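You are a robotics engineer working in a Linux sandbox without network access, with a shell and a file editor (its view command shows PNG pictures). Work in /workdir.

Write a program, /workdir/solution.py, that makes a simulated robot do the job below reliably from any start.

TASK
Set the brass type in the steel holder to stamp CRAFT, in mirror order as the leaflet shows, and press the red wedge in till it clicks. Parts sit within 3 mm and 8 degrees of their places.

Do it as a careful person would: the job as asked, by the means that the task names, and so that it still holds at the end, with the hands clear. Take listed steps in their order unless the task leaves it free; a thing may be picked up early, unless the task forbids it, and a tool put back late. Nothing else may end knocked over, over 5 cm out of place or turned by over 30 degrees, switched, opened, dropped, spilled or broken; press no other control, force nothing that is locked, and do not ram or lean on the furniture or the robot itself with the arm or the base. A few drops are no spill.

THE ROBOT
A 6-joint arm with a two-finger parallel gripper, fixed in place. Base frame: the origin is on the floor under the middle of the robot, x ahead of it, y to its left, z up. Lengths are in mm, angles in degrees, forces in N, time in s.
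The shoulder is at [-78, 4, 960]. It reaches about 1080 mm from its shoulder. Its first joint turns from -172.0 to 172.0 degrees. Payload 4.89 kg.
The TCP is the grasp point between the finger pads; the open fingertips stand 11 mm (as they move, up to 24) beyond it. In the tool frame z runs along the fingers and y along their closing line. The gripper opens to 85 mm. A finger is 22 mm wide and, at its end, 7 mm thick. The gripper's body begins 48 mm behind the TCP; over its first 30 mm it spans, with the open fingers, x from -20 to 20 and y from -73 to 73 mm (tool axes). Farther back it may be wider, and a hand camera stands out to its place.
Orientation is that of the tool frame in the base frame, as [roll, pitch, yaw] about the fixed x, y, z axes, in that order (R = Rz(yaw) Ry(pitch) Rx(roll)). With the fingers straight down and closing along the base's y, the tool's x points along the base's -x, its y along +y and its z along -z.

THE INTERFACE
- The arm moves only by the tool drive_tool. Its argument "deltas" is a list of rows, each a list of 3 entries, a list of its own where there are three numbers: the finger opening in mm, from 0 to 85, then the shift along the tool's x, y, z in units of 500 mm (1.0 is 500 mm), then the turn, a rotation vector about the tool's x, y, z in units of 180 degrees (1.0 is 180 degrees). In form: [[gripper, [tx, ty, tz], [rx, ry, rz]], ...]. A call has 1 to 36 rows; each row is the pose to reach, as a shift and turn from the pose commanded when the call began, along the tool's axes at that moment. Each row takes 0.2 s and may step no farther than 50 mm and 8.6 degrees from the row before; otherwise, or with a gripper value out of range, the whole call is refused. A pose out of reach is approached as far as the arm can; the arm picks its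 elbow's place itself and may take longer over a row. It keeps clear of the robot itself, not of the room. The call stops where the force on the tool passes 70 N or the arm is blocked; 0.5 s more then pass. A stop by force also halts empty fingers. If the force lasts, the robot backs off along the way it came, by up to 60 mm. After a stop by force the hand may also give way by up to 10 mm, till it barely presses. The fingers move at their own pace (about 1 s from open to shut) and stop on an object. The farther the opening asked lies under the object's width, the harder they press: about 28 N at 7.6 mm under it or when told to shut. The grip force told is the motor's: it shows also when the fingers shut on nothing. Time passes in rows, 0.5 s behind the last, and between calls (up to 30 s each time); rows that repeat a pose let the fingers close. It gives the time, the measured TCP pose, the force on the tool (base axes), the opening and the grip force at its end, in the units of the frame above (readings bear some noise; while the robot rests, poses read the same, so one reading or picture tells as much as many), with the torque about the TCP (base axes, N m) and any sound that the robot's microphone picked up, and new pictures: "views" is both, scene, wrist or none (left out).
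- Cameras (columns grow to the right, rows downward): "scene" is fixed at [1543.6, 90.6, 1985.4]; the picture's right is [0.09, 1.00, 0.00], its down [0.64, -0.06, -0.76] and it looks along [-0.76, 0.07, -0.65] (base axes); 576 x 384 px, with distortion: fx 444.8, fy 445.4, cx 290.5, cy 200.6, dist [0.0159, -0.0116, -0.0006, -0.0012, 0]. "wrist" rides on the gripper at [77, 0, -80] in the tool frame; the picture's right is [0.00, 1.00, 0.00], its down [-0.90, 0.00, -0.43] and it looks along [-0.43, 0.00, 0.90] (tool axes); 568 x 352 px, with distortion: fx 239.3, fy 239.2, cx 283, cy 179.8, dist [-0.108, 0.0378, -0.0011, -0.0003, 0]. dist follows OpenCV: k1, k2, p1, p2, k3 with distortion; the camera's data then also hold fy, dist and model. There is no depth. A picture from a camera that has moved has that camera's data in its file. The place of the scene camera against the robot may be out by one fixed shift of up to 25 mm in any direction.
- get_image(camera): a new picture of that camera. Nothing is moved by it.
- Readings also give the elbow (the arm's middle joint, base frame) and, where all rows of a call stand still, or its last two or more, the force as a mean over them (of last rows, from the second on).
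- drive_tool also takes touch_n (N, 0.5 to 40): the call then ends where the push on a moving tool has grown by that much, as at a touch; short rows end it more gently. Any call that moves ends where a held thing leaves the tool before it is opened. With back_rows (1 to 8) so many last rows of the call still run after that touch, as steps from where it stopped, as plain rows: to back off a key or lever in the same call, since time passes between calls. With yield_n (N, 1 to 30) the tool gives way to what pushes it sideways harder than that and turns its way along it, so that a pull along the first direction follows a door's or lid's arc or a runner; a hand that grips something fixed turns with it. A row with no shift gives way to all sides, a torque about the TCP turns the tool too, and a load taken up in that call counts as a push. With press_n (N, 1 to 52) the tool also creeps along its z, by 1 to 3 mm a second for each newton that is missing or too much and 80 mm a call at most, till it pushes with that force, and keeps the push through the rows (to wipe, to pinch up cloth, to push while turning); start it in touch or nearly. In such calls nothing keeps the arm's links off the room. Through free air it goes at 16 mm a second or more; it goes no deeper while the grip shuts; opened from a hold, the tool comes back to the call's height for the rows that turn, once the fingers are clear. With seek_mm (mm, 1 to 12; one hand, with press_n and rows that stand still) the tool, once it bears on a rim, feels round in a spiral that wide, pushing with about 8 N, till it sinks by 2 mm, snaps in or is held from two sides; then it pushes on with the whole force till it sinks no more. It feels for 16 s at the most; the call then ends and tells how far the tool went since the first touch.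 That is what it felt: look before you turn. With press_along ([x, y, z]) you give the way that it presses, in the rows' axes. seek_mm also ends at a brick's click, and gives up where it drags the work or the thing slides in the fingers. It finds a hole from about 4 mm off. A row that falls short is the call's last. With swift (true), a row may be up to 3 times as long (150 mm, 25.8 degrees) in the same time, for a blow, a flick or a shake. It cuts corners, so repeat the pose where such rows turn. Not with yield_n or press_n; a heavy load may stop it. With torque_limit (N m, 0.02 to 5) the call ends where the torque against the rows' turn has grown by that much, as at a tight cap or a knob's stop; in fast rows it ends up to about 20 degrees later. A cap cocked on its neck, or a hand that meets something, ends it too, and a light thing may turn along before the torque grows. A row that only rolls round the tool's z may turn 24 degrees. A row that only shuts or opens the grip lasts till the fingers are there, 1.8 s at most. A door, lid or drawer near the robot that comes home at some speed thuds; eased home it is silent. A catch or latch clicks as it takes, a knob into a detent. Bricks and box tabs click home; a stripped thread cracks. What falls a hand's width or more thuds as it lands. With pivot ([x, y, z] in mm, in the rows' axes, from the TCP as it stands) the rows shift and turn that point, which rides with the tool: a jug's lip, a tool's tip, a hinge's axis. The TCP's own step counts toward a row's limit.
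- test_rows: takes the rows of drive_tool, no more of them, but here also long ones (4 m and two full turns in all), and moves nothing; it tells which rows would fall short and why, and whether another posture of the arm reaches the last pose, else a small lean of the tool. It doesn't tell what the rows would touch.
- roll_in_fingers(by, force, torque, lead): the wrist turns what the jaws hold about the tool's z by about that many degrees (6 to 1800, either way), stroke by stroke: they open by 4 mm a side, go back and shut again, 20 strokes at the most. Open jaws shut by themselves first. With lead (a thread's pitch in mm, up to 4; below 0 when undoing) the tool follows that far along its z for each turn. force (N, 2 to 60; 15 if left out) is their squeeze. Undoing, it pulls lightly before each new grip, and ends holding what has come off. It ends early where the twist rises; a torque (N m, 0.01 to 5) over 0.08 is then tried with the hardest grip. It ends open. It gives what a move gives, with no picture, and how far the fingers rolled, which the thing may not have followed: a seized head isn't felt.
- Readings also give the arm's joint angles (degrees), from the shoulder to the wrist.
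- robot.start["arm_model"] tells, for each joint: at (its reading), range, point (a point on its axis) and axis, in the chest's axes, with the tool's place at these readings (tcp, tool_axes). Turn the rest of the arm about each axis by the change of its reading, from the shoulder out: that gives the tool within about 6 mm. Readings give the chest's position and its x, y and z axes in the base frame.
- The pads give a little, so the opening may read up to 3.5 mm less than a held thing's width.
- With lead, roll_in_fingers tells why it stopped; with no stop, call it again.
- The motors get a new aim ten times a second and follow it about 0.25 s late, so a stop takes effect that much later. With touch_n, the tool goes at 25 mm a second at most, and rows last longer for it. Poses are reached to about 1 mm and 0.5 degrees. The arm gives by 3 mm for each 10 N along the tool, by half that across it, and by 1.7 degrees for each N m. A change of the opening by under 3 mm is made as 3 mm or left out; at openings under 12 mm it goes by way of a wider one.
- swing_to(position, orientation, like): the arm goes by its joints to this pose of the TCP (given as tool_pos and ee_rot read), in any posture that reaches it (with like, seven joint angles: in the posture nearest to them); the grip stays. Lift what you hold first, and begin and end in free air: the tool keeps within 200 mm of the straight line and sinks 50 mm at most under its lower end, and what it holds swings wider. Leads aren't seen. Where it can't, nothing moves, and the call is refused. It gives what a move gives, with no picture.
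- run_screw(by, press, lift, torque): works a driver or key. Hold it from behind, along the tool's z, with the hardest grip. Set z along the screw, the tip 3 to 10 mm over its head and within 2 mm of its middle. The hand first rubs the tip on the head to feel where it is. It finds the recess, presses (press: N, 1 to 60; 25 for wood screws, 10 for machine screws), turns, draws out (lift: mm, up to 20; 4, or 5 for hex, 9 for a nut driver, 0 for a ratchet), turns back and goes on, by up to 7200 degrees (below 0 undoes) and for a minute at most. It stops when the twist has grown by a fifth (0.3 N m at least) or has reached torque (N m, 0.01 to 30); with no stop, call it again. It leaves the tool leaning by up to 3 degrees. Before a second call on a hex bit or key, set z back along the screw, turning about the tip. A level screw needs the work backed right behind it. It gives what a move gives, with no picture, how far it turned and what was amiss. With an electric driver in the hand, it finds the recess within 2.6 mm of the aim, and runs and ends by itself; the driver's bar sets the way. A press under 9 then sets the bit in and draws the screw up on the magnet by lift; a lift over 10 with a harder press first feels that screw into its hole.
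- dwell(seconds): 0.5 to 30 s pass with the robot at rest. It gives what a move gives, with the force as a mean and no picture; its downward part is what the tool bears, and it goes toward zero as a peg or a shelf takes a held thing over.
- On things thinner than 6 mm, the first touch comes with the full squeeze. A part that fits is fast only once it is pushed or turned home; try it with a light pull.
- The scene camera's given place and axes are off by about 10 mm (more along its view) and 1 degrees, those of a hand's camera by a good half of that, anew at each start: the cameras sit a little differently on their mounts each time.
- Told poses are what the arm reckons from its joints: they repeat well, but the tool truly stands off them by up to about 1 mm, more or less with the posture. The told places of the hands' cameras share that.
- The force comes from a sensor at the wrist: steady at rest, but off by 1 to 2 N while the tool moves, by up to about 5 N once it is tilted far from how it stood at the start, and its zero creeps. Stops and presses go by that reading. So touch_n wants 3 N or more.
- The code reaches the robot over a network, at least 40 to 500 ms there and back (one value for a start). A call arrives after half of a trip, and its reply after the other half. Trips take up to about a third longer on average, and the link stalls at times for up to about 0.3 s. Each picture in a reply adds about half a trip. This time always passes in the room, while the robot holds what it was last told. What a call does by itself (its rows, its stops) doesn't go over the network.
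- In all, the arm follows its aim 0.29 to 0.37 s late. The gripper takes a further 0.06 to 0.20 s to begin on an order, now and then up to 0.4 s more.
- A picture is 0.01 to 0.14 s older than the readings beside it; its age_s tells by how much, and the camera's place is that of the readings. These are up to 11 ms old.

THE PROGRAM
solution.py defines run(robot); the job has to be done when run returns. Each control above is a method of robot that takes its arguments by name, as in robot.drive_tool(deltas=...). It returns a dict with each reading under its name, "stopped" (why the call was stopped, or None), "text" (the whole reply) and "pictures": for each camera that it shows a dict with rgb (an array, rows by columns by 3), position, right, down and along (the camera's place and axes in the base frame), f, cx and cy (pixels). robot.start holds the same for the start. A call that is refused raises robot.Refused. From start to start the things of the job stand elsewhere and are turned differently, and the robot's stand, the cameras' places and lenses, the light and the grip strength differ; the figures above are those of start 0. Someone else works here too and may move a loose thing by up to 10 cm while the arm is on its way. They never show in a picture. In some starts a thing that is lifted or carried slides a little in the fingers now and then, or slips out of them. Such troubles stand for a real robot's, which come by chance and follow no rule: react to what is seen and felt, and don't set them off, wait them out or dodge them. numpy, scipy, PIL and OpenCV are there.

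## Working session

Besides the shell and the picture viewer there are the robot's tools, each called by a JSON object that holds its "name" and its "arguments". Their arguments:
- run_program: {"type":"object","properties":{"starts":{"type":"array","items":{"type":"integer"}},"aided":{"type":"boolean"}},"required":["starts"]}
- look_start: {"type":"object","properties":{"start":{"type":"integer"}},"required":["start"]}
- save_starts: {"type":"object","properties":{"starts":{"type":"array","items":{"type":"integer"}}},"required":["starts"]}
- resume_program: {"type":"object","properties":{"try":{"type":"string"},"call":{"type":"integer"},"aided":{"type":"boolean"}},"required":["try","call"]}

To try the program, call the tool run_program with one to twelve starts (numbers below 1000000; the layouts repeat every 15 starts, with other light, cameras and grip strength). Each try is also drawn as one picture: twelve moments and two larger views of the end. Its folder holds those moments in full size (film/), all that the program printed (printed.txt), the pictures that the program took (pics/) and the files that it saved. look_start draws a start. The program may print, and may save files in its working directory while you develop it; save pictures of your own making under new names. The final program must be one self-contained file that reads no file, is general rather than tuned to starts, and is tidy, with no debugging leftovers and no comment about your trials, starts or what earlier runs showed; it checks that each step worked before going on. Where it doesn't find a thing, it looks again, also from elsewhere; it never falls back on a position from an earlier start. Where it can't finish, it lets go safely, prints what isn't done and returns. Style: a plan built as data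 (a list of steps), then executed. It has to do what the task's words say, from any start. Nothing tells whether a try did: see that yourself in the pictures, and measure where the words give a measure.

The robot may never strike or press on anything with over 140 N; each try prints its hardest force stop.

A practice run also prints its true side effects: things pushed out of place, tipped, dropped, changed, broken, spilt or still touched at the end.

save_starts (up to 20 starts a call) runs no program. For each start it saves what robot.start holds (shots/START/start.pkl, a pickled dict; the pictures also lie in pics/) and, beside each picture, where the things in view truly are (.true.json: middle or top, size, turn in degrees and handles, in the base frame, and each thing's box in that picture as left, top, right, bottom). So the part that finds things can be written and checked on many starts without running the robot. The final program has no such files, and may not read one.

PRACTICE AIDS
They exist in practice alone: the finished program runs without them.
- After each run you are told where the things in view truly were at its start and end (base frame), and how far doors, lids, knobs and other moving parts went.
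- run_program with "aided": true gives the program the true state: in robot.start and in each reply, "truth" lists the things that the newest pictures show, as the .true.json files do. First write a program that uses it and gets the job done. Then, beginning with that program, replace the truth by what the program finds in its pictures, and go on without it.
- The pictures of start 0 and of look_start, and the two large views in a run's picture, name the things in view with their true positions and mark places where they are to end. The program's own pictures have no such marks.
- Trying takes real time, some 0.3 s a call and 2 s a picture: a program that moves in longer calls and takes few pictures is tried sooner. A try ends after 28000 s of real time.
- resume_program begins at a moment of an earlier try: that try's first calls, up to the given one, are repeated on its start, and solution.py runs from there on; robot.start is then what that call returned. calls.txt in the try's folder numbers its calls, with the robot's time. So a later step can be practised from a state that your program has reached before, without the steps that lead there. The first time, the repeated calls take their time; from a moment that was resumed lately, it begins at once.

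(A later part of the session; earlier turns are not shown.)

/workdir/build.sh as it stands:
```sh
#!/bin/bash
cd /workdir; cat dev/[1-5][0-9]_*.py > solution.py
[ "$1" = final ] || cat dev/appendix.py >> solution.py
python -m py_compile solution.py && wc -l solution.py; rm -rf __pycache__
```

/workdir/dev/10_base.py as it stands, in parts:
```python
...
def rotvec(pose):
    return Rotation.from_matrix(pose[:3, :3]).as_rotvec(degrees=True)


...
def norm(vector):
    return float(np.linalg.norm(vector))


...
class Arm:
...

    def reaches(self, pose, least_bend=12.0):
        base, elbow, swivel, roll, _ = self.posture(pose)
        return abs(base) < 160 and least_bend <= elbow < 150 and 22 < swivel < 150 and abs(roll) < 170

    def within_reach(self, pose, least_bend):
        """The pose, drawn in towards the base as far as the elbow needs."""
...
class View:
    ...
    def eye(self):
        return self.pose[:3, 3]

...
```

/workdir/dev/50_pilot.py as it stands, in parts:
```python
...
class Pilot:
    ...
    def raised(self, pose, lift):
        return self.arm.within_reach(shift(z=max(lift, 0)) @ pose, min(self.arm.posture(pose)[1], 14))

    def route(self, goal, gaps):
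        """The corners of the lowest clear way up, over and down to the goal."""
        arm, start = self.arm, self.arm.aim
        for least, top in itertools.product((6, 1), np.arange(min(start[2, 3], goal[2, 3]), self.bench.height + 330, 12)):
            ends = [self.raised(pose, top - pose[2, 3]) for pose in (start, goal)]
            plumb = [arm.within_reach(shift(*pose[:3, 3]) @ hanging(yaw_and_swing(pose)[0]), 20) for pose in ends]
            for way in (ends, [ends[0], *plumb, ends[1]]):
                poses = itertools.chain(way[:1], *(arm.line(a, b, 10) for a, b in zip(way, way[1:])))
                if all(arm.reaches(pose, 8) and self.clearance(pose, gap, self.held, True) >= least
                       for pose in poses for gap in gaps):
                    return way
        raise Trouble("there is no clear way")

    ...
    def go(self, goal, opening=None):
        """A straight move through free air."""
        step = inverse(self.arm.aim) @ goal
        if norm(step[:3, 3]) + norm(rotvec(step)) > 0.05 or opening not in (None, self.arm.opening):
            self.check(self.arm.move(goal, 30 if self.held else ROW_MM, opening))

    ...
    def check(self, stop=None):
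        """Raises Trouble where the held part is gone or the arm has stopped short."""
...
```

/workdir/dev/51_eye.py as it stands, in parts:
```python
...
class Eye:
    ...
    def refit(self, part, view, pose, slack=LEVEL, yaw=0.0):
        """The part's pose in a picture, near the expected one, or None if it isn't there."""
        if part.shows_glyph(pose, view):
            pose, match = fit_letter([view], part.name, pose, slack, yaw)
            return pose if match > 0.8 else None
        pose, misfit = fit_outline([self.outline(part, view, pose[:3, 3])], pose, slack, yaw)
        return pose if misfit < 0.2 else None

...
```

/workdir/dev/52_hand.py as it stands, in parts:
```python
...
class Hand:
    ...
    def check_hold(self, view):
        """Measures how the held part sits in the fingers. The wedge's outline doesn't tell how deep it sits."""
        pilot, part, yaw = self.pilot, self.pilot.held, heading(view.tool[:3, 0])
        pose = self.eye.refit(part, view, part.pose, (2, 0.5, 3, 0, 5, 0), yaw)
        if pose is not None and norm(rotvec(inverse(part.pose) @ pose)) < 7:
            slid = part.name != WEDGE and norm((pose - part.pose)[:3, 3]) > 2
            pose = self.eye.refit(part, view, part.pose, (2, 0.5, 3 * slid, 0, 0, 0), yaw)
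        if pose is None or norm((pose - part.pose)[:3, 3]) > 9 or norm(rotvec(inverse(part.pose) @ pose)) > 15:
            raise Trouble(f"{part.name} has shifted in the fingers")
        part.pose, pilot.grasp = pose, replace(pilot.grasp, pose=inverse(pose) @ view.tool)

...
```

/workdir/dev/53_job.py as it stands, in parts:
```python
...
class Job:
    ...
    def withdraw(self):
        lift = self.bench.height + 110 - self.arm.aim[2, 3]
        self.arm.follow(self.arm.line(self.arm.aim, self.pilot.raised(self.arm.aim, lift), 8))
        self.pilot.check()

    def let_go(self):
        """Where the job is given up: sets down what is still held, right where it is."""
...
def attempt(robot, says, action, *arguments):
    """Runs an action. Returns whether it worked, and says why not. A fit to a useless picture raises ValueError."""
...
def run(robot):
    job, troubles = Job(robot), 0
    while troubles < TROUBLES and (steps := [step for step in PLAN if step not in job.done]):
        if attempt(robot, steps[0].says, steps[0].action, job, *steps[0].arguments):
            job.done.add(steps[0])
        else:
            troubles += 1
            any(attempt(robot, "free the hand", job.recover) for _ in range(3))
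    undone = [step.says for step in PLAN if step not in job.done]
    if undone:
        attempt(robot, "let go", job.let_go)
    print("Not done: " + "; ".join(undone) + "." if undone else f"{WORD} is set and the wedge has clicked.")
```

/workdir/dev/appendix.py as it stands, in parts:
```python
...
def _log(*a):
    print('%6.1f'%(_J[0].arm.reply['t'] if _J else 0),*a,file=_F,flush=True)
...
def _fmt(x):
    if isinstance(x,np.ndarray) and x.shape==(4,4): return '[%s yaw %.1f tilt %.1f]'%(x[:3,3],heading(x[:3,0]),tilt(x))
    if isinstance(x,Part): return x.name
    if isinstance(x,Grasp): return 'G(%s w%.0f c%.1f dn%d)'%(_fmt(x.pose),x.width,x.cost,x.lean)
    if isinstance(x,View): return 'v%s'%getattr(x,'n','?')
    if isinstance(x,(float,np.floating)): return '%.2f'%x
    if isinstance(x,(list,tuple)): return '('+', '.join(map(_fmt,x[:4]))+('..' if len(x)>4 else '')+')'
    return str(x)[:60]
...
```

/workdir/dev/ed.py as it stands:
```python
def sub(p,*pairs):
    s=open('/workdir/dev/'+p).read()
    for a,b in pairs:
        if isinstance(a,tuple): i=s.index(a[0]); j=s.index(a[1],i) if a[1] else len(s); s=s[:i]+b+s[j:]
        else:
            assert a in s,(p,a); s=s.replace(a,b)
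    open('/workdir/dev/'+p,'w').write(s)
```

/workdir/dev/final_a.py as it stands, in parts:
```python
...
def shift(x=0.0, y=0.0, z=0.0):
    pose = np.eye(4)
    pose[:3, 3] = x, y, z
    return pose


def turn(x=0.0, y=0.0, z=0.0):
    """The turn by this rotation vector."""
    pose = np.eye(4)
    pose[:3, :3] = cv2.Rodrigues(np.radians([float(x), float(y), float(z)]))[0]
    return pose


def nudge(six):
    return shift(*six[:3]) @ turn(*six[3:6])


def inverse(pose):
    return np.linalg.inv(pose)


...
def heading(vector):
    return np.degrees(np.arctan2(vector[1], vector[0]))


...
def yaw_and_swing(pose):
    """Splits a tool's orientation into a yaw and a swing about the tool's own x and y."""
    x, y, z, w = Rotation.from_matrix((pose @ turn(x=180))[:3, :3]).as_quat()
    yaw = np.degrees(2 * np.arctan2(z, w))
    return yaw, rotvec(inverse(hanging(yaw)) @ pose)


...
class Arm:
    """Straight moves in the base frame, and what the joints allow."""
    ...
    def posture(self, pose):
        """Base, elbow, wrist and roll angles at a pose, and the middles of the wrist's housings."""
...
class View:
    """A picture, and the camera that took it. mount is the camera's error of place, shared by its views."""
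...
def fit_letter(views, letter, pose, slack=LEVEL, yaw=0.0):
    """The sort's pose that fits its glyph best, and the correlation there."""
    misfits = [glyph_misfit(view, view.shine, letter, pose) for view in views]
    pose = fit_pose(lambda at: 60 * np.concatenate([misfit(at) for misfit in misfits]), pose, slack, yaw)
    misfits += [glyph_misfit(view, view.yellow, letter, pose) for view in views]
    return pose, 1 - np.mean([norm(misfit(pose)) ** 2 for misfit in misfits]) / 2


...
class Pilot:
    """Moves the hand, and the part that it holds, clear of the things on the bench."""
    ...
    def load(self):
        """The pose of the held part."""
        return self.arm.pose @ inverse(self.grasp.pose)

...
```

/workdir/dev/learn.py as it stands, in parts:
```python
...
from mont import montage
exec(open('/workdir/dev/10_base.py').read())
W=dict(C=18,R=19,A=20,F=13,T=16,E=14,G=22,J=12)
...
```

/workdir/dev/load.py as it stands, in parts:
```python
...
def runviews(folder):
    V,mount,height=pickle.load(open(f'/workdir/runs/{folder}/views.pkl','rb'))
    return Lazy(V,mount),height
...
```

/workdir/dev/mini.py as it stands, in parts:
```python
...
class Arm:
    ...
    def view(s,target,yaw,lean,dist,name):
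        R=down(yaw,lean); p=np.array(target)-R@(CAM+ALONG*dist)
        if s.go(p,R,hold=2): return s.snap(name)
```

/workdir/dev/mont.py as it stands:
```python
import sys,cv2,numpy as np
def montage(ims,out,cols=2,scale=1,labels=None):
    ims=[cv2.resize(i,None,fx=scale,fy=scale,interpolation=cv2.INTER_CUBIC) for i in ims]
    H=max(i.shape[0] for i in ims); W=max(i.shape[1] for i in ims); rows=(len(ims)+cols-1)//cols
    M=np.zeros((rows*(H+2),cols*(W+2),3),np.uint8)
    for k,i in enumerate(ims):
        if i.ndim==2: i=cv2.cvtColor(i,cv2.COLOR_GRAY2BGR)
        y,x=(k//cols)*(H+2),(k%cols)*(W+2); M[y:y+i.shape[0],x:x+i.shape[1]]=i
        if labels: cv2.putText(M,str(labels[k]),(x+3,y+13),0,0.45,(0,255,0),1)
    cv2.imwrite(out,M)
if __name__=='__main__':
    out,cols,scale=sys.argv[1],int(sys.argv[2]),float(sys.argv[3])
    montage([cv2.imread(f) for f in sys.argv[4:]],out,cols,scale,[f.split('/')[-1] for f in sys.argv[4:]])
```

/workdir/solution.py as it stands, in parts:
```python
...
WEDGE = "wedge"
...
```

```bash
cd /workdir && cat >> dev/appendix.py <<'E'
_route=Pilot.route; _ND=[0]
def _rt(self,goal,gaps):
    try: return _route(self,goal,gaps)
    except Trouble:
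        if _ND[0]<3:
            b=self.bench
            _pk.dump(dict(aim=self.arm.aim,goal=goal,gaps=gaps,arm={k:v for k,v in vars(self.arm).items() if k not in('robot','reply')},
              bench={k:v for k,v in vars(b).items() if k not in ('grid','parts','seated')},parts={n:p.pose for n,p in b.parts.items()}),open('noway%d.pkl'%_ND[0],'wb'))
        _ND[0]+=1; _log('NOWAY',_fmt(self.arm.aim),_fmt(goal),self.arm.posture(self.arm.aim)[:4],self.arm.posture(goal)[:4]); raise
Pilot.route=_rt
E
./build.sh; cat dev/load.py
```

```text
1906 solution.py
import pickle,sys,time,glob
sys.path.insert(0,'/workdir/dev')
from mont import montage
for f in sorted(glob.glob('/workdir/dev/[1-5][0-9]_*.py')): exec(compile(open(f).read(),f,'exec'))
mounts=pickle.load(open('/workdir/data/learn.pkl','rb'))[1]
np.set_printoptions(suppress=True,precision=2,linewidth=170)
def data(s):
    start,L=pickle.load(open(f'/workdir/data/{s}.pkl','rb')); T={t['name']:t for t in start['truth']}; out=[]
    for name,o,rep in L:
        for t in o['truth']: T[t['name']]=t
        out.append((name,View(o['pictures']['wrist'],mounts[s].copy(),tool_pose(rep),rep['finger_gap']),dict(T)))
    return start,out
def bgr(v): return np.uint8(v.rgb[...,::-1]).copy()
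def crop(v,p,half=40,size=160):
    u=v.project(p); h=half*v.focal[0]/norm(p-v.eye)
    M=np.array([[2*h/size,0,u[0]-h],[0,2*h/size,u[1]-h]]); return cv2.warpAffine(bgr(v),M,(size,size),flags=cv2.INTER_CUBIC|cv2.WARP_INVERSE_MAP)
class Lazy:
    def __init__(s,V,mount): s.V,s.mount=V,mount
    def __len__(s): return len(s.V)
    def __getitem__(s,k):
        d=s.V[k]; v=View.__new__(View); v.__dict__.update(d); v.rgb=np.float32(d['rgb']); v.mount=s.mount.copy(); v.n=k; return v
def runviews(folder):
    V,mount,height=pickle.load(open(f'/workdir/runs/{folder}/views.pkl','rb'))
    return Lazy(V,mount),height
def tn(n): return 'locking wedge' if n==WEDGE else 'type holder' if n=='holder' else 'letter %s type'%n.lower()
```

{"name": "run_program", "arguments": {"starts": [105,108], "aided": true}}

```text
start 105: the program ran to its end; ended at 1003 s after 556 calls; force stops 0; side effects: none; picture: runs/022_start105/film.png
truly, at the start (base frame, mm): type holder middle [551.0, 744.0, 752.0], turned -71.0 degrees; letter c type middle [367.0, 589.0, 752.0], turned -153.0 degrees; letter r type middle [268.0, 589.0, 752.0], turned -178.0 degrees; letter a type middle [336.0, 688.0, 752.0], turned 26.0 degrees; letter f type middle [448.0, 625.0, 752.0], turned -33.0 degrees; letter t type middle [373.0, 852.0, 752.0], turned 147.0 degrees; locking wedge middle [393.0, 784.0, 748.0], turned 153.0 degrees; letter e type middle [222.0, 715.0, 762.0], turned 0.0 degrees; letter g type middle [222.0, 765.0, 762.0], turned -180.0 degrees; type board middle [245.0, 740.0, 747.0], turned 0.0 degrees; letter j type middle [268.0, 815.0, 762.0], turned 0.0 degrees
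truly, at the end (base frame, mm): type holder middle [551.0, 744.0, 752.0], turned -71.0 degrees; letter c type middle [565.0, 703.0, 766.0], turned -71.0 degrees; letter r type middle [559.0, 721.0, 766.0], turned -71.0 degrees; letter a type middle [553.0, 739.0, 766.0], turned -71.0 degrees; letter f type middle [547.0, 755.0, 766.0], turned -71.0 degrees; letter t type middle [542.0, 769.0, 766.0], turned -71.0 degrees; locking wedge middle [537.0, 785.0, 769.0], turned -71.0 degrees; leaflet middle [476.0, 1014.0, 873.0], turned 7.0 degrees; cracked strap middle [744.0, 964.0, 746.0], turned 8.0 degrees; type board middle [245.0, 740.0, 747.0], turned 0.0 degrees; letter g type middle [222.0, 765.0, 762.0], turned -180.0 degrees; letter e type middle [222.0, 715.0, 762.0], turned 0.0 degrees; scrap tray middle [850.0, 960.0, 752.0], turned 0.0 degrees
Could not set T: T slipped out of the fingers.
Could not set T: T slipped out of the fingers.
Could not set T: T slipped out of the fingers.
CRAFT is set and the wedge has clicked.

start 108: the program ran to its end; ended at 701 s after 426 calls; force stops 0; side effects: none; picture: runs/022_start108/film.png
truly, at the start (base frame, mm): type holder middle [348.0, 737.0, 752.0], turned 128.0 degrees; letter c type middle [186.0, 566.0, 752.0], turned -47.0 degrees; letter r type middle [233.0, 597.0, 752.0], turned 7.0 degrees; letter a type middle [482.0, 758.0, 752.0], turned 64.0 degrees; letter f type middle [414.0, 609.0, 752.0], turned 60.0 degrees; letter t type middle [499.0, 673.0, 752.0], turned 131.0 degrees; locking wedge middle [312.0, 610.0, 748.0], turned 54.0 degrees; letter e type middle [172.0, 715.0, 762.0], turned 0.0 degrees; type board middle [195.0, 740.0, 747.0], turned 0.0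 degrees; letter g type middle [172.0, 765.0, 762.0], turned -180.0 degrees
truly, at the end (base frame, mm): type holder middle [347.0, 737.0, 752.0], turned 128.0 degrees; letter c type middle [321.0, 771.0, 766.0], turned 128.0 degrees; letter r type middle [332.0, 757.0, 766.0], turned 128.0 degrees; letter a type middle [344.0, 741.0, 766.0], turned 128.0 degrees; letter f type middle [355.0, 728.0, 766.0], turned 128.0 degrees; letter t type middle [364.0, 716.0, 766.0], turned 128.0 degrees; locking wedge middle [374.0, 703.0, 769.0], turned 128.0 degrees; type board middle [195.0, 740.0, 747.0], turned 0.0 degrees; letter j type middle [218.0, 815.0, 762.0], turned 0.0 degrees; letter e type middle [172.0, 715.0, 762.0], turned 0.0 degrees; letter g type middle [172.0, 765.0, 762.0], turned -180.0 degrees; leaflet middle [401.0, 980.0, 873.0], turned -1.0 degrees
Could not set T: T has shifted in the fingers.
CRAFT is set and the wedge has clicked.
```

```bash
cd /workdir && ls runs/021_start105 runs/021_start105/film | head -60; sed -n '318,346p' runs/021_start105/calls.txt | tr '\n' ';'; ls shots | head -30 | tr '\n' ' '; cat runs/021_start105/pics/339_wrist.json
```

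```text
runs/021_start105:
calls.txt
film
film.png
pics
printed.txt
solution.py

runs/021_start105/film:
00_0s.png
01_16s.png
02_51s.png
03_106s.png
04_136s.png
05_171s.png
06_218s.png
07_274s.png
08_342s.png
09_455s.png
10_563s.png
11_685s.png
318 567.6 s drive_tool;319 569.2 s drive_tool;320 570.7 s drive_tool;321 572.6 s drive_tool;322 574.2 s drive_tool;323 575.8 s drive_tool;324 577.6 s drive_tool;325 579.1 s drive_tool;326 580.7 s drive_tool;327 582.5 s drive_tool;328 584.0 s drive_tool;329 585.5 s drive_tool;330 587.4 s drive_tool;331 588.9 s drive_tool;332 590.4 s drive_tool;333 592.1 s drive_tool;334 593.6 s drive_tool;335 595.2 s drive_tool;336 597.0 s drive_tool;337 598.5 s drive_tool;338 600.1 s drive_tool;339 601.9 s drive_tool;340 603.4 s drive_tool;341 605.0 s drive_tool;342 606.8 s drive_tool;343 608.3 s drive_tool;344 609.8 s drive_tool;345 611.6 s drive_tool;346 613.1 s drive_tool;0 1 10 11 12 13 14 2 3 4 5 6 7 8 9 {"position": [515.3, 850.6, 924.6], "right": [0.9454, 0.3257, 0.0106], "down": [0.2837, -0.8388, 0.4647], "along": [0.1602, -0.4362, -0.8854], "f": 239.3, "cx": 283.0, "cy": 179.8, "fy": 239.2, "dist": [-0.108, 0.0378, -0.0011, -0.0003, 0], "model": "radial", "age_s": 0.046}
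```

{"name": "save_starts", "arguments": {"starts": [105]}}

```text
shots/105: start.pkl, pics/000_scene.true.json, pics/000_wrist.true.json
```

```bash
cd /workdir && cat > /tmp/t.py <<'E'
import json,glob,types
exec(open('dev/load.py').read())
st=pickle.load(open('shots/105/start.pkl','rb'))
arm=Arm(types.SimpleNamespace(start=st))
lens=inverse(arm.pose)@View(st['pictures']['wrist']).told
for f in sorted(glob.glob('runs/021_start105/pics/*wrist.json'))[-12:]:
    j=json.load(open(f)); j['rgb']=np.zeros((2,2,3)); t=View(j).told@inverse(lens)
    print(f[-14:],t[:3,3],yaw_and_swing(t),np.array(arm.posture(t)[:4]))
E
python /tmp/t.py; sed -n '286,319p' runs/021_start105/calls.txt | tr '\n' ';'
```

```text
255_wrist.json [550.53 748.71 831.35] (np.float64(108.93218619951166), array([-0.19,  0.41,  0.  ])) [ 48.09  28.93  89.73 119.16]
274_wrist.json [553.12 742.5  844.61] (np.float64(108.89799753062317), array([-0.1 ,  0.07,  0.  ])) [ 47.77  29.21  89.99 118.87]
277_wrist.json [447.2  627.62 830.95] (np.float64(-32.852741051307504), array([ 0.16, -6.93, -0.  ])) [  45.59   78.18   83.18 -101.63]
279_wrist.json [446.61 627.11 776.04] (np.float64(-33.40566765498114), array([ 0.09, -6.92,  0.  ])) [  45.6    79.99   83.19 -101.07]
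281_wrist.json [446.45 627.16 776.03] (np.float64(-33.91721932464727), array([ 0.11, -6.91, -0.  ])) [  45.6    80.08   83.18 -100.55]
287_wrist.json [545.64 764.81 831.6 ] (np.float64(-70.81373157433725), array([ 0.15, -6.9 ,  0.  ])) [ 47.47  32.37  84.   -61.54]
305_wrist.json [548.17 757.32 844.74] (np.float64(-70.80862998431493), array([ 0.11, -6.92, -0.  ])) [ 47.    33.76  83.93 -62.02]
307_wrist.json [377.44 847.95 831.46] (np.float64(-32.04622375408771), array([0.12, 7.07, 0.  ])) [ 62.87  15.93  97.05 -85.05]
309_wrist.json [378.07 849.36 776.25] (np.float64(-32.60592622674831), array([0.1 , 7.07, 0.  ])) [ 62.87  19.46  97.05 -84.48]
311_wrist.json [378.07 849.36 776.45] (np.float64(-32.59405135611483), array([0.11, 7.07, 0.  ])) [ 62.87  19.49  97.05 -84.5 ]
317_wrist.json [540.48 778.5  832.51] (np.float64(109.11982327030508), array([-0.14,  7.1 ,  0.  ])) [ 48.26  27.97  83.87 119.34]
339_wrist.json [541.54 776.22 847.64] (np.float64(108.91124475559234), array([-0.6, -2.1,  0. ])) [ 50.32   0.    92.1  121.42]
286 515.3 s drive_tool;287 516.8 s drive_tool;288 519.0 s drive_tool;289 520.0 s drive_tool;290 521.3 s drive_tool;291 524.0 s drive_tool;292 526.2 s drive_tool;293 527.7 s drive_tool;294 529.6 s drive_tool;295 531.2 s drive_tool;296 533.0 s drive_tool;297 534.5 s drive_tool;298 535.8 s drive_tool;299 536.0 s get_image;300 537.6 s drive_tool;301 539.1 s drive_tool;302 540.7 s drive_tool;303 542.5 s drive_tool;304 544.1 s drive_tool;305 545.7 s drive_tool;306 547.7 s drive_tool;307 549.2 s drive_tool;308 550.8 s drive_tool;309 552.6 s drive_tool;310 554.3 s drive_tool;311 555.8 s drive_tool;312 557.7 s drive_tool;313 559.3 s drive_tool;314 560.8 s drive_tool;315 562.7 s drive_tool;316 564.2 s drive_tool;317 565.8 s drive_tool;318 567.6 s drive_tool;319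 569.2 s drive_tool;
```

```bash
cd /workdir && grep -n "refit T\|RAISED\|pick T" runs/022_start108/dev.log | cut -c1-230 | head -24; python - <<'E'
import pickle
st=pickle.load(open('/workdir/shots/105/start.pkl','rb')); print(st['arm_model']['range'],st['arm_model']['at'])
E
python - <<'E'
import cv2,numpy as np
a=[cv2.imread(f'/workdir/runs/021_start105/pics/{k}_wrist.png')[130:352,170:400] for k in (311,317,339)]
cv2.imwrite('/tmp/a.png',cv2.resize(np.hstack(a),None,fx=2,fy=2,interpolation=cv2.INTER_CUBIC))
E
```

```text
185: 510.7       refit T v64  q 0.936 (array([-0.5, -0.2,  0. ]), array([0. , 0. , 0.7])) [[499.5 673.3 751.1] yaw 131.6 tilt 0.0] TRUE [499.0, 673.0, 752.0] yaw 131.0 tilt 0
186: 514.0       refit T v65  q 0.921 (array([ 0.4, -0. ,  0. ]), array([ 0. ,  0. , -0.2])) [[499.3 673.6 751.1] yaw 131.4 tilt 0.0] TRUE [499.0, 673.0, 752.0] yaw 131.0 tilt 0
187: 516.9     pick T G([[-4.4  0.  23.6] yaw 0.0 tilt 180.0] w22 c0.5 dn0) -> True gap 22.0
191: 518.8     refit T v66 hand q 0.908 (array([-3.4, -0.1, -3.7]), array([-0. , -3.6, -0. ])) [[368.9 708.8 803.4] yaw 128.0 tilt 3.6] TRUE [367.0, 711.0, 808.0] yaw 128.0 tilt 0
192: 518.8     refit T v66 hand q 0.908 (array([-8.2,  0.4, -8.2]), array([-0.,  0., -0.])) [[371.5 704.7 799. ] yaw 128.0 tilt 0.1] TRUE [367.0, 711.0, 808.0] yaw 128.0 tilt 0
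193: 518.8   lower -32.70 RAISED Trouble('T has shifted in the fingers')
194: 518.8 set_letter T RAISED Trouble('T has shifted in the fingers')
216: 563.9       refit T v74  q 0.940 (array([ 0.4, -0.4,  0. ]), array([0. , 0. , 0.5])) [[467.2 749.3 751.1] yaw 151.1 tilt 0.0] TRUE [467.0, 748.0, 752.0] yaw 150.0 tilt 0
217: 567.2       refit T v75  q 0.942 (array([-0.4,  0.2,  0. ]), array([0., 0., 0.])) [[467.5 749.  751.1] yaw 151.1 tilt 0.0] TRUE [467.0, 748.0, 752.0] yaw 150.0 tilt 0
218: 570.3     pick T G([[-4.4  0.  23.6] yaw 0.0 tilt 180.0] w22 c0.6 dn0) -> True gap 22.0
222: 572.0     refit T v76 hand q 0.910 (array([-1.8, -0.2, -2.2]), array([ 0. , -4.1, -0. ])) [[368.3 710.7 805.1] yaw 127.8 tilt 4.0] TRUE [367.0, 712.0, 808.0] yaw 128.0 tilt 0
223: 572.0     refit T v76 hand q 0.913 (array([-6. ,  0.2, -6. ]), array([-0., -0.,  0.])) [[370.6 707.2 801.3] yaw 127.8 tilt 0.1] TRUE [367.0, 712.0, 808.0] yaw 128.0 tilt 0
235: 593.6     refit T v77  q 0.956 (array([-0.2,  0.2,  0. ]), array([0. , 0. , 0.5])) [[364.3 716.4 765.1] yaw 128.4 tilt 0.0] TRUE [364.0, 716.0, 766.0] yaw 128.0 tilt 0
269: 680.3     refit T v89  q 0.961 (array([0. , 0.1, 0. ]), array([0. , 0. , 0.2])) [[364.2 716.6 765.1] yaw 128.1 tilt 0.0] TRUE [364.0, 716.0, 766.0] yaw 128.0 tilt 0
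281: 701.3   refit T v91  q 0.956 (array([0.1, 0.1, 0. ]), array([ 0. ,  0. , -0.3])) [[364.2 716.6 765.1] yaw 127.7 tilt 0.0] TRUE [364.0, 716.0, 766.0] yaw 128.0 tilt 0
[[-170.0, 170.0], [-95.0, 112.0], [0.0, 0.0], [2.0, 164.0], [-66.0, 273.0], [-170.0, 170.0], [-175.0, 175.0]] [81.42, 15.99, 0.0, 82.41, 98.43, 90.01, 81.4]
```

View /tmp/a.png

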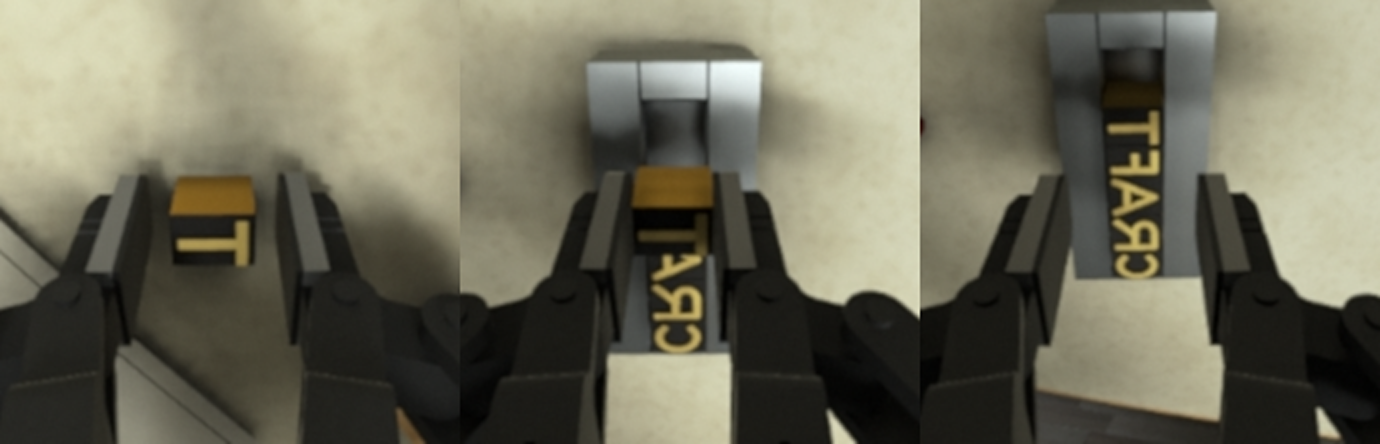

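```bash
cd /workdir && cat dev/t_inh2.py | head -50; cat > dev/t_slide.py <<'E'
import re,glob,sys,numpy as np
np.set_printoptions(suppress=True,precision=1,linewidth=170,floatmode='fixed')
num=r'[-\d. e]+'
def arr(s): return np.array([float(x) for x in re.findall(r'-?\d+\.?\d*(?:e-?\d+)?',s)])
for f in sorted(glob.glob('runs/0[12]*/dev.log')):
    if int(f[5:8])<int(sys.argv[1]): continue
    bias={};last=None
    for l in open(f):
        m=re.search(r'refit (\w+) (v\d+) (hand)? q ([\d.]+) \(array\((.*?)\), array\((.*?)\)\) \[\[(.*?)\] yaw (\S+) tilt (\S+)\] TRUE \[(.*?)\] yaw (\S+) tilt (\S+)',l)
        if not m: continue
        n,v,hand,q,e,r,p,yaw,tl,tp,tyaw,tt=m.groups(); e,r,p,tp=map(arr,(e,r,p,tp)); yaw=np.radians(float(yaw))
        R=np.array([[np.cos(yaw),-np.sin(yaw),0],[np.sin(yaw),np.cos(yaw),0],[0,0,1]])
        if not hand: bias[n]=tp-p; continue
        if n=='wedge' or n not in bias: continue
        true=R.T@(tp-bias[n]-(p-R@e))
        if v!=last:
            if np.abs(true).max()>2 or float(tt)>1 or np.abs(e).max()>2 or abs(r[1])>5: print(f[5:-8],n,v,'q',q,'est',e,'rot %.1f'%r[1],'| true',true,'tilt',tt)
        last=v
E
python dev/t_slide.py 16
```

```text
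exec(open('/workdir/dev/load.py').read())
import re
for f in sys.argv[1:]:
    V,h=runviews(f); seen=set()
    for l in open(f'/workdir/runs/{f}/dev.log'):
        m=re.search(r'refit wedge v(\d+) hand',l)
        if not m or int(m[1]) in seen or int(m[1])>=len(V): continue
        k=int(m[1]); seen.add(k); v=V[k]; t=v.truth['locking wedge']; w=Part(WEDGE)
        pose=shift(*t['centre'])@turn(z=heading(v.tool[:3,0]))
        out=[]
        for d in ((0,0,0),(3,0,0),(0,0,-3)):
            p,q=fit_outline([outline_misfit(v,w,pose[:3,3])],pose@shift(*d),(2,.5,3,0,0,0),heading(v.tool[:3,0]))
            out.append('%s q%.3f'%((inverse(pose)@p)[:3,3].round(1),q))
        print(f,k,*out)
016_start11 R v61 q 0.947 est [ 1.0 -0.8 -0.6] rot 1.0 | true [ 2.0 -0.3 -0.7] tilt 0
016_start12 A v93 q 0.900 est [ 3.2 -0.5 -7.5] rot -8.4 | true [-2.0 -0.8 -3.7] tilt 0
016_start3 C v43 q 0.959 est [ 1.9  0.3 -0.9] rot 0.9 | true [ 2.9  0.3 -0.7] tilt 0
016_start3 T v63 q 0.939 est [-0.6 -1.1 -2.3] rot -5.9 | true [-0.0 -0.7  0.0] tilt 0
017_start10 T v136 q 0.932 est [ 0.9 -0.5 -0.8] rot -5.6 | true [-0.2  0.5 -0.6] tilt 0
017_start14 A v106 q 0.961 est [-0.6 -0.3 -2.1] rot 3.6 | true [-0.0  0.4 -2.6] tilt 2
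017_start14 T v114 q 0.960 est [ 2.2 -1.0  0.7] rot -3.4 | true [ 2.2 -2.0  0.1] tilt 0
017_start15 C v43 q 0.935 est [-0.6 -0.2 -2.7] rot -1.3 | true [-1.2 -0.4 -3.5] tilt 2
017_start15 T v74 q 0.935 est [-2.7 -0.1  0.2] rot 3.5 | true [-1.6 -0.3 -0.6] tilt 0
017_start15 T v75 q 0.930 est [-2.2 -0.9  1.2] rot 2.5 | true [-2.9 -1.5  1.7] tilt 0
017_start16 C v48 q 0.982 est [-0.9  1.1 -0.5] rot 1.3 | true [-2.2  0.7 -0.2] tilt 0
017_start16 R v52 q 0.969 est [-2.6  1.3 -1.2] rot -0.2 | true [-0.7  0.9 -0.1] tilt 0
017_start16 A v56 q 0.981 est [-0.9  0.9 -1.3] rot 1.0 | true [-2.4  0.5 -0.3] tilt 0
017_start16 T v64 q 0.981 est [-2.0  1.7 -0.3] rot 2.8 | true [-2.3  1.8 -0.7] tilt 0
017_start20 C v164 q 0.959 est [ 0.1 -2.5 -0.3] rot 0.0 | true [ 0.1 -3.2  0.1] tilt 0
017_start20 R v169 q 0.832 est [-1.8 -0.3 -1.1] rot -1.2 | true [-0.9  0.4 -2.3] tilt 0
017_start20 A v174 q 0.927 est [-3.5 -0.9  4.3] rot 3.6 | true [-0.7 -0.6  0.0] tilt 0
017_start20 F v190 q 0.944 est [ 1.5 -0.9 -0.4] rot -5.3 | true [ 0.6 -1.1 -0.7] tilt 0
017_start20 T v202 q 0.941 est [ 1.7 -1.0 -0.6] rot -5.7 | true [ 0.5 -1.0 -0.5] tilt 0
017_start22 C v44 q 0.955 est [ 0.5 -0.5 -2.7] rot 0.1 | true [ 0.6 -1.1 -2.6] tilt 1
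017_start22 F v57 q 0.909 est [ 0.2 -1.3 -2.2] rot 0.1 | true [ 0.1  0.1 -1.5] tilt 1
017_start6 A v55 q 0.933 est [2.4 1.0 2.4] rot -4.8 | true [ 0.4  1.4 -0.9] tilt 0
018_start33 F v535 q 0.977 est [-0.9  1.7  0.6] rot -1.0 | true [-0.2  2.3  0.2] tilt 0
018_start33 T v540 q 0.954 est [1.6 2.3 0.9] rot -4.5 | true [-1.0  2.8 -0.7] tilt 0
018_start33 T v571 q 0.941 est [-1.0  1.1 -1.4] rot -4.2 | true [-0.5  0.5 -0.2] tilt 2
018_start36 A v94 q 0.944 est [ 1.3 -0.2  3.2] rot -4.8 | true [-1.2  0.3 -0.2] tilt 0
019_start20 C v59 q 0.962 est [ 0.4  0.1 -1.4] rot 3.5 | true [-0.7 -1.0 -2.8] tilt 4
019_start20 T v133 q 0.936 est [2.3 0.1 0.9] rot -7.1 | true [ 1.3  0.0 -0.8] tilt 0
019_start20 T v134 q 0.956 est [-0.0 -0.0  0.8] rot 3.3 | true [-0.9 -0.1 -1.1] tilt 7
019_start20 T v147 q 0.936 est [1.0 0.1 0.6] rot -6.8 | true [-0.8 -0.0 -0.5] tilt 0
019_start31 A v68 q 0.970 est [-2.3  0.4  0.4] rot 1.9 | true [-0.7 -0.2 -0.1] tilt 0
019_start31 T v77 q 0.969 est [-1.5  0.4 -1.2] rot 2.6 | true [-2.4  0.7 -0.1] tilt 0
019_start41 C v85 q 0.919 est [-2.3  0.3 -2.0] rot 1.9 | true [ 0.3 -0.1 -0.6] tilt 0
019_start41 T v107 q 0.941 est [-6.1  0.8 -5.6] rot 1.3 | true [-1.5 -0.3 -0.5] tilt 0
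020_start47 R v62 q 0.981 est [-1.6 -0.8  0.4] rot -0.3 | true [-2.4 -0.9 -0.2] tilt 0
020_start47 T v99 q 0.958 est [-0.1 -0.7 -0.2] rot -5.6 | true [-0.1 -0.7  0.2] tilt 0
020_start48 A v88 q 0.957 est [ 0.6  0.9 -4.4] rot 1.2 | true [-1.0  0.5 -3.3] tilt 0
020_start48 A v89 q 0.956 est [-1.2  0.1  1.3] rot 1.4 | true [-2.1  0.3  1.5] tilt 0
020_start48 T v101 q 0.960 est [-1.5 -0.4 -2.4] rot -4.4 | true [-1.4 -1.0 -1.1] tilt 0
020_start50 T v66 q 0.888 est [ 0.8 -0.7 -0.3] rot -5.1 | true [ 0.8 -0.2  0.3] tilt 0
020_start52 T v114 q 0.866 est [ -8.1   1.3 -12.9] rot 4.0 | true [ 0.7  0.6 -2.8] tilt 1
020_start52 T v125 q 0.861 est [-1.8  1.2 -3.2] rot -1.9 | true [-0.1  1.1  0.2] tilt 0
020_start53 A v53 q 0.940 est [ 2.2 -0.9 -2.6] rot -2.4 | true [-1.0  0.2 -0.2] tilt 0
020_start53 A v54 q 0.942 est [ 2.3 -0.2 -1.9] rot -2.8 | true [-1.4  0.0  1.3] tilt 0
022_start105 F v61 q 0.924 est [-0.2 -0.2  0.5] rot -5.6 | true [-2.4 -0.2  0.1] tilt 0
022_start105 T v114 q 0.921 est [-0.8  0.2 -2.9] rot 4.7 | true [-0.3  0.0 -3.3] tilt 0
022_start108 T v66 q 0.908 est [-3.4 -0.1 -3.7] rot -3.6 | true [-0.2 -0.6  0.0] tilt 0
022_start108 T v76 q 0.910 est [-1.8 -0.2 -2.2] rot -4.1 | true [ 0.5 -1.0 -0.2] tilt 0
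```

```bash
cd /workdir && cat > dev/t_slide2.py <<'E'
exec(open('/workdir/dev/load.py').read())
import re,os
np.set_printoptions(suppress=True,precision=1,linewidth=170,floatmode='fixed')
def arr(s): return np.array([float(x) for x in re.findall(r'-?\d+\.?\d*(?:e-?\d+)?',s)])
rows=[]
for f in sorted(glob.glob('runs/0[12]*/dev.log')):
    if int(f[5:8])<int(sys.argv[1]) or not os.path.exists(f[:-7]+'views.pkl'): continue
    V,h=runviews(f[5:-8]); bias={};last=None;lastn=None
    for l in open(f):
        if 'pick ' in l: lastn=None
        m=re.search(r'refit (\w+) v(\d+) (hand)? q ([\d.]+) \(array\((.*?)\), array\((.*?)\)\) \[\[(.*?)\] yaw (\S+) tilt (\S+)\] TRUE \[(.*?)\] yaw (\S+) tilt (\S+)',l)
        if not m: continue
        n,v,hand,q,e,r,p,yaw,tl,tp,tyaw,tt=m.groups(); e,r,p,tp=map(arr,(e,r,p,tp)); v=int(v)
        if not hand: bias[n]=tp-p; continue
        if n=='wedge' or n not in bias or v>=len(V) or V.V[v] is None or lastn==n: continue
        lastn=n
        got=shift(*p)@turn(z=float(yaw))@turn(*r); exp=got@inverse(nudge(np.r_[e,r]))
        true=exp[:3,:3].T@(tp-bias[n]-exp[:3,3]); view=V[v]
        a,qa=fit_letter([view],n,exp,(0,.5,3,0,0,0),heading(view.tool[:3,0])); ea=(inverse(exp)@a)[:3,3]
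        rows.append(np.r_[ea,true,qa])
        if abs(ea[2]-true[2])>2.2 or qa<.88 or true[2]<-2: print(f[5:-8],n,v,'q %.2f (was %s)'%(qa,q),'est',ea,'true',true,tt)
R=np.array(rows); print(len(R),'z err mean/sd/max',(R[:,2]-R[:,5]).mean(),(R[:,2]-R[:,5]).std(),np.abs(R[:,2]-R[:,5]).max(),'true x sd/max',R[:,3].std(),np.abs(R[:,3]).max(),'y err sd',(R[:,1]-R[:,4]).std(),'q min',R[:,6].min())
E
python dev/t_slide2.py 16
```

```text
016_start12 A 93 q 0.96 (was 0.900) est [-0.0 -0.2 -5.6] true [-2.0 -0.8 -3.7] 0
016_start3 T 63 q 0.87 (was 0.939) est [-0.0 -1.2 -0.5] true [-0.0 -0.7  0.0] 0
017_start14 A 106 q 0.93 (was 0.961) est [-0.0 -0.4 -2.1] true [-0.0  0.4 -2.6] 2
017_start15 C 43 q 0.93 (was 0.935) est [ 0.0 -0.3 -1.6] true [-1.2 -0.4 -3.5] 2
017_start15 R 55 q 0.95 (was 0.957) est [-0.0 -0.3  2.2] true [-1.7 -1.2 -0.5] 0
017_start20 R 169 q 0.82 (was 0.832) est [ 0.0 -0.2 -3.7] true [-0.9  0.4 -2.3] 0
017_start22 C 44 q 0.95 (was 0.955) est [ 0.0 -0.4 -3.4] true [ 0.6 -1.1 -2.6] 1
018_start34 T 109 q 0.86 (was 0.866) est [-0.0  1.0  0.6] true [-0.2  0.4  0.1] 0
018_start36 A 94 q 0.94 (was 0.944) est [ 0.0 -0.3  2.4] true [-1.2  0.3 -0.2] 0
019_start20 C 59 q 0.94 (was 0.962) est [ 0.0 -0.0 -2.6] true [-0.7 -1.0 -2.8] 4
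019_start20 R 82 q 0.84 (was 0.841) est [-0.0 -0.1  0.4] true [-0.2 -0.6 -1.0] 0
019_start20 F 127 q 0.92 (was 0.951) est [-0.0  0.1  1.7] true [-1.2 -0.4 -0.6] 0
019_start31 T 77 q 0.96 (was 0.969) est [ 0.0  0.5 -2.4] true [-2.4  0.7 -0.1] 0
019_start34 T 109 q 0.88 (was 0.889) est [-0.0  0.2  0.2] true [-0.5  0.3 -0.5] 0
020_start47 R 62 q 0.97 (was 0.981) est [ 0.0 -1.0  2.4] true [-2.4 -0.9 -0.2] 0
020_start47 F 94 q 0.88 (was 0.968) est [-0.0 -0.8  1.9] true [-1.3 -0.4 -0.6] 0
020_start48 A 88 q 0.95 (was 0.957) est [ 0.0  0.9 -3.3] true [-1.0  0.5 -3.3] 0
020_start50 T 66 q 0.87 (was 0.888) est [-0.0 -0.7 -0.4] true [ 0.8 -0.2  0.3] 0
020_start52 R 52 q 0.88 (was 0.879) est [-0.0  1.2  0.8] true [-1.0 -0.0 -0.7] 0
020_start52 R 65 q 0.86 (was 0.862) est [ 0.0  1.2 -0.7] true [0.6 1.3 0.2] 0
020_start52 F 109 q 0.81 (was 0.819) est [ 0.0  1.0 -0.3] true [0.1 0.9 0.2] 0
020_start52 T 114 q 0.84 (was 0.866) est [-0.0  1.1 -3.3] true [ 0.7  0.6 -2.8] 1
020_start52 T 125 q 0.86 (was 0.861) est [ 0.0  1.2 -0.4] true [-0.1  1.1  0.2] 0
020_start53 C 43 q 0.86 (was 0.860) est [ 0.0 -0.7  0.1] true [-0.1 -1.1  0.1] 0
022_start105 F 61 q 0.87 (was 0.924) est [ 0.0 -0.4  1.9] true [-2.4 -0.2  0.1] 0
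022_start105 T 114 q 0.90 (was 0.921) est [ 0.0  0.2 -3.0] true [-0.3  0.0 -3.3] 0
181 z err mean/sd/max 0.1554383889649093 1.0119785834644222 2.7245972083371726 true x sd/max 0.9024545733213506 2.8999395296382287 y err sd 0.4836113190797365 q min 0.8110375786560367
```

```bash
cd /workdir && python - <<'E'
exec(open('dev/ed.py').read())
sub('10_base.py',('''    def reaches(self, pose, least_bend=12.0):
        base, elbow, swivel, roll, _ = self.posture(pose)
        return abs(base) < 160 and least_bend <= elbow < 150 and 22 < swivel < 150 and abs(roll) < 170
''','''    def reaches(self, pose, least_bend=12.0, grace=0.0):
        base, elbow, swivel, roll, _ = self.posture(pose)
        return elbow >= least_bend and max(abs(base) - 160, elbow - 150, 22 - swivel, swivel - 150, abs(roll) - 170) < grace
'''))
sub('50_pilot.py',('''            ends = [self.raised(pose, top - pose[2, 3]) for pose in (start, goal)]
''','''            ends = [arm.within_reach(self.raised(pose, top - pose[2, 3]), 11) for pose in (start, goal)]
'''),("arm.reaches(pose, 8) and","arm.reaches(pose, 8, 3) and"))
sub('51_eye.py',("            return pose if match > 0.8 else None\n","            return pose if match > (0.7 if part is self.pilot.held else 0.8) else None     # the fingers cast shade\n"))
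sub('52_hand.py',('''        """Measures how the held part sits in the fingers. The wedge's outline doesn't tell how deep it sits."""
        pilot, part, yaw = self.pilot, self.pilot.held, heading(view.tool[:3, 0])
        pose = self.eye.refit(part, view, part.pose, (2, 0.5, 3, 0, 5, 0), yaw)
        if pose is not None and norm(rotvec(inverse(part.pose) @ pose)) < 7:
            slid = part.name != WEDGE and norm((pose - part.pose)[:3, 3]) > 2
            pose = self.eye.refit(part, view, part.pose, (2, 0.5, 3 * slid, 0, 0, 0), yaw)
        if pose is None or norm((pose - part.pose)[:3, 3]) > 9 or norm(rotvec(inverse(part.pose) @ pose)) > 15:
''','''        """Measures how the held part sits in the fingers: how far a letter has slid down, or the wedge ahead."""
        pilot, part = self.pilot, self.pilot.held
        slack = (2, 0.5, 0, 0, 0, 0) if part.name == WEDGE else (0, 0.5, 3, 0, 0, 0)
        pose = self.eye.refit(part, view, part.pose, slack, heading(view.tool[:3, 0]))
        if pose is None or norm((pose - part.pose)[:3, 3]) > 8:
'''))
sub('53_job.py',('''        self.pilot.check()

    def let_go''','''        self.pilot.go(self.arm.within_reach(self.arm.aim, 25))
        self.pilot.check()

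    def let_go'''))
E
./build.sh; grep -n "def withdraw" -A6 solution.py
```

```text
1905 solution.py
1746:    def withdraw(self):
1747-        lift = self.bench.height + 110 - self.arm.aim[2, 3]
1748-        self.arm.follow(self.arm.line(self.arm.aim, self.pilot.raised(self.arm.aim, lift), 8))
1749-        self.pilot.go(self.arm.within_reach(self.arm.aim, 25))
1750-        self.pilot.check()
1751-
1752-    def let_go(self):
```

```bash
cd /workdir && python - <<'E'
exec(open('dev/ed.py').read())
sub('53_job.py',('''            any(attempt(robot, "free the hand", job.recover) for _ in range(3))
''','''            if not any(attempt(robot, "free the hand", job.recover) for _ in range(3)) and job.pilot.held:
                break
'''))
E
./build.sh
```

```text
1906 solution.py
```

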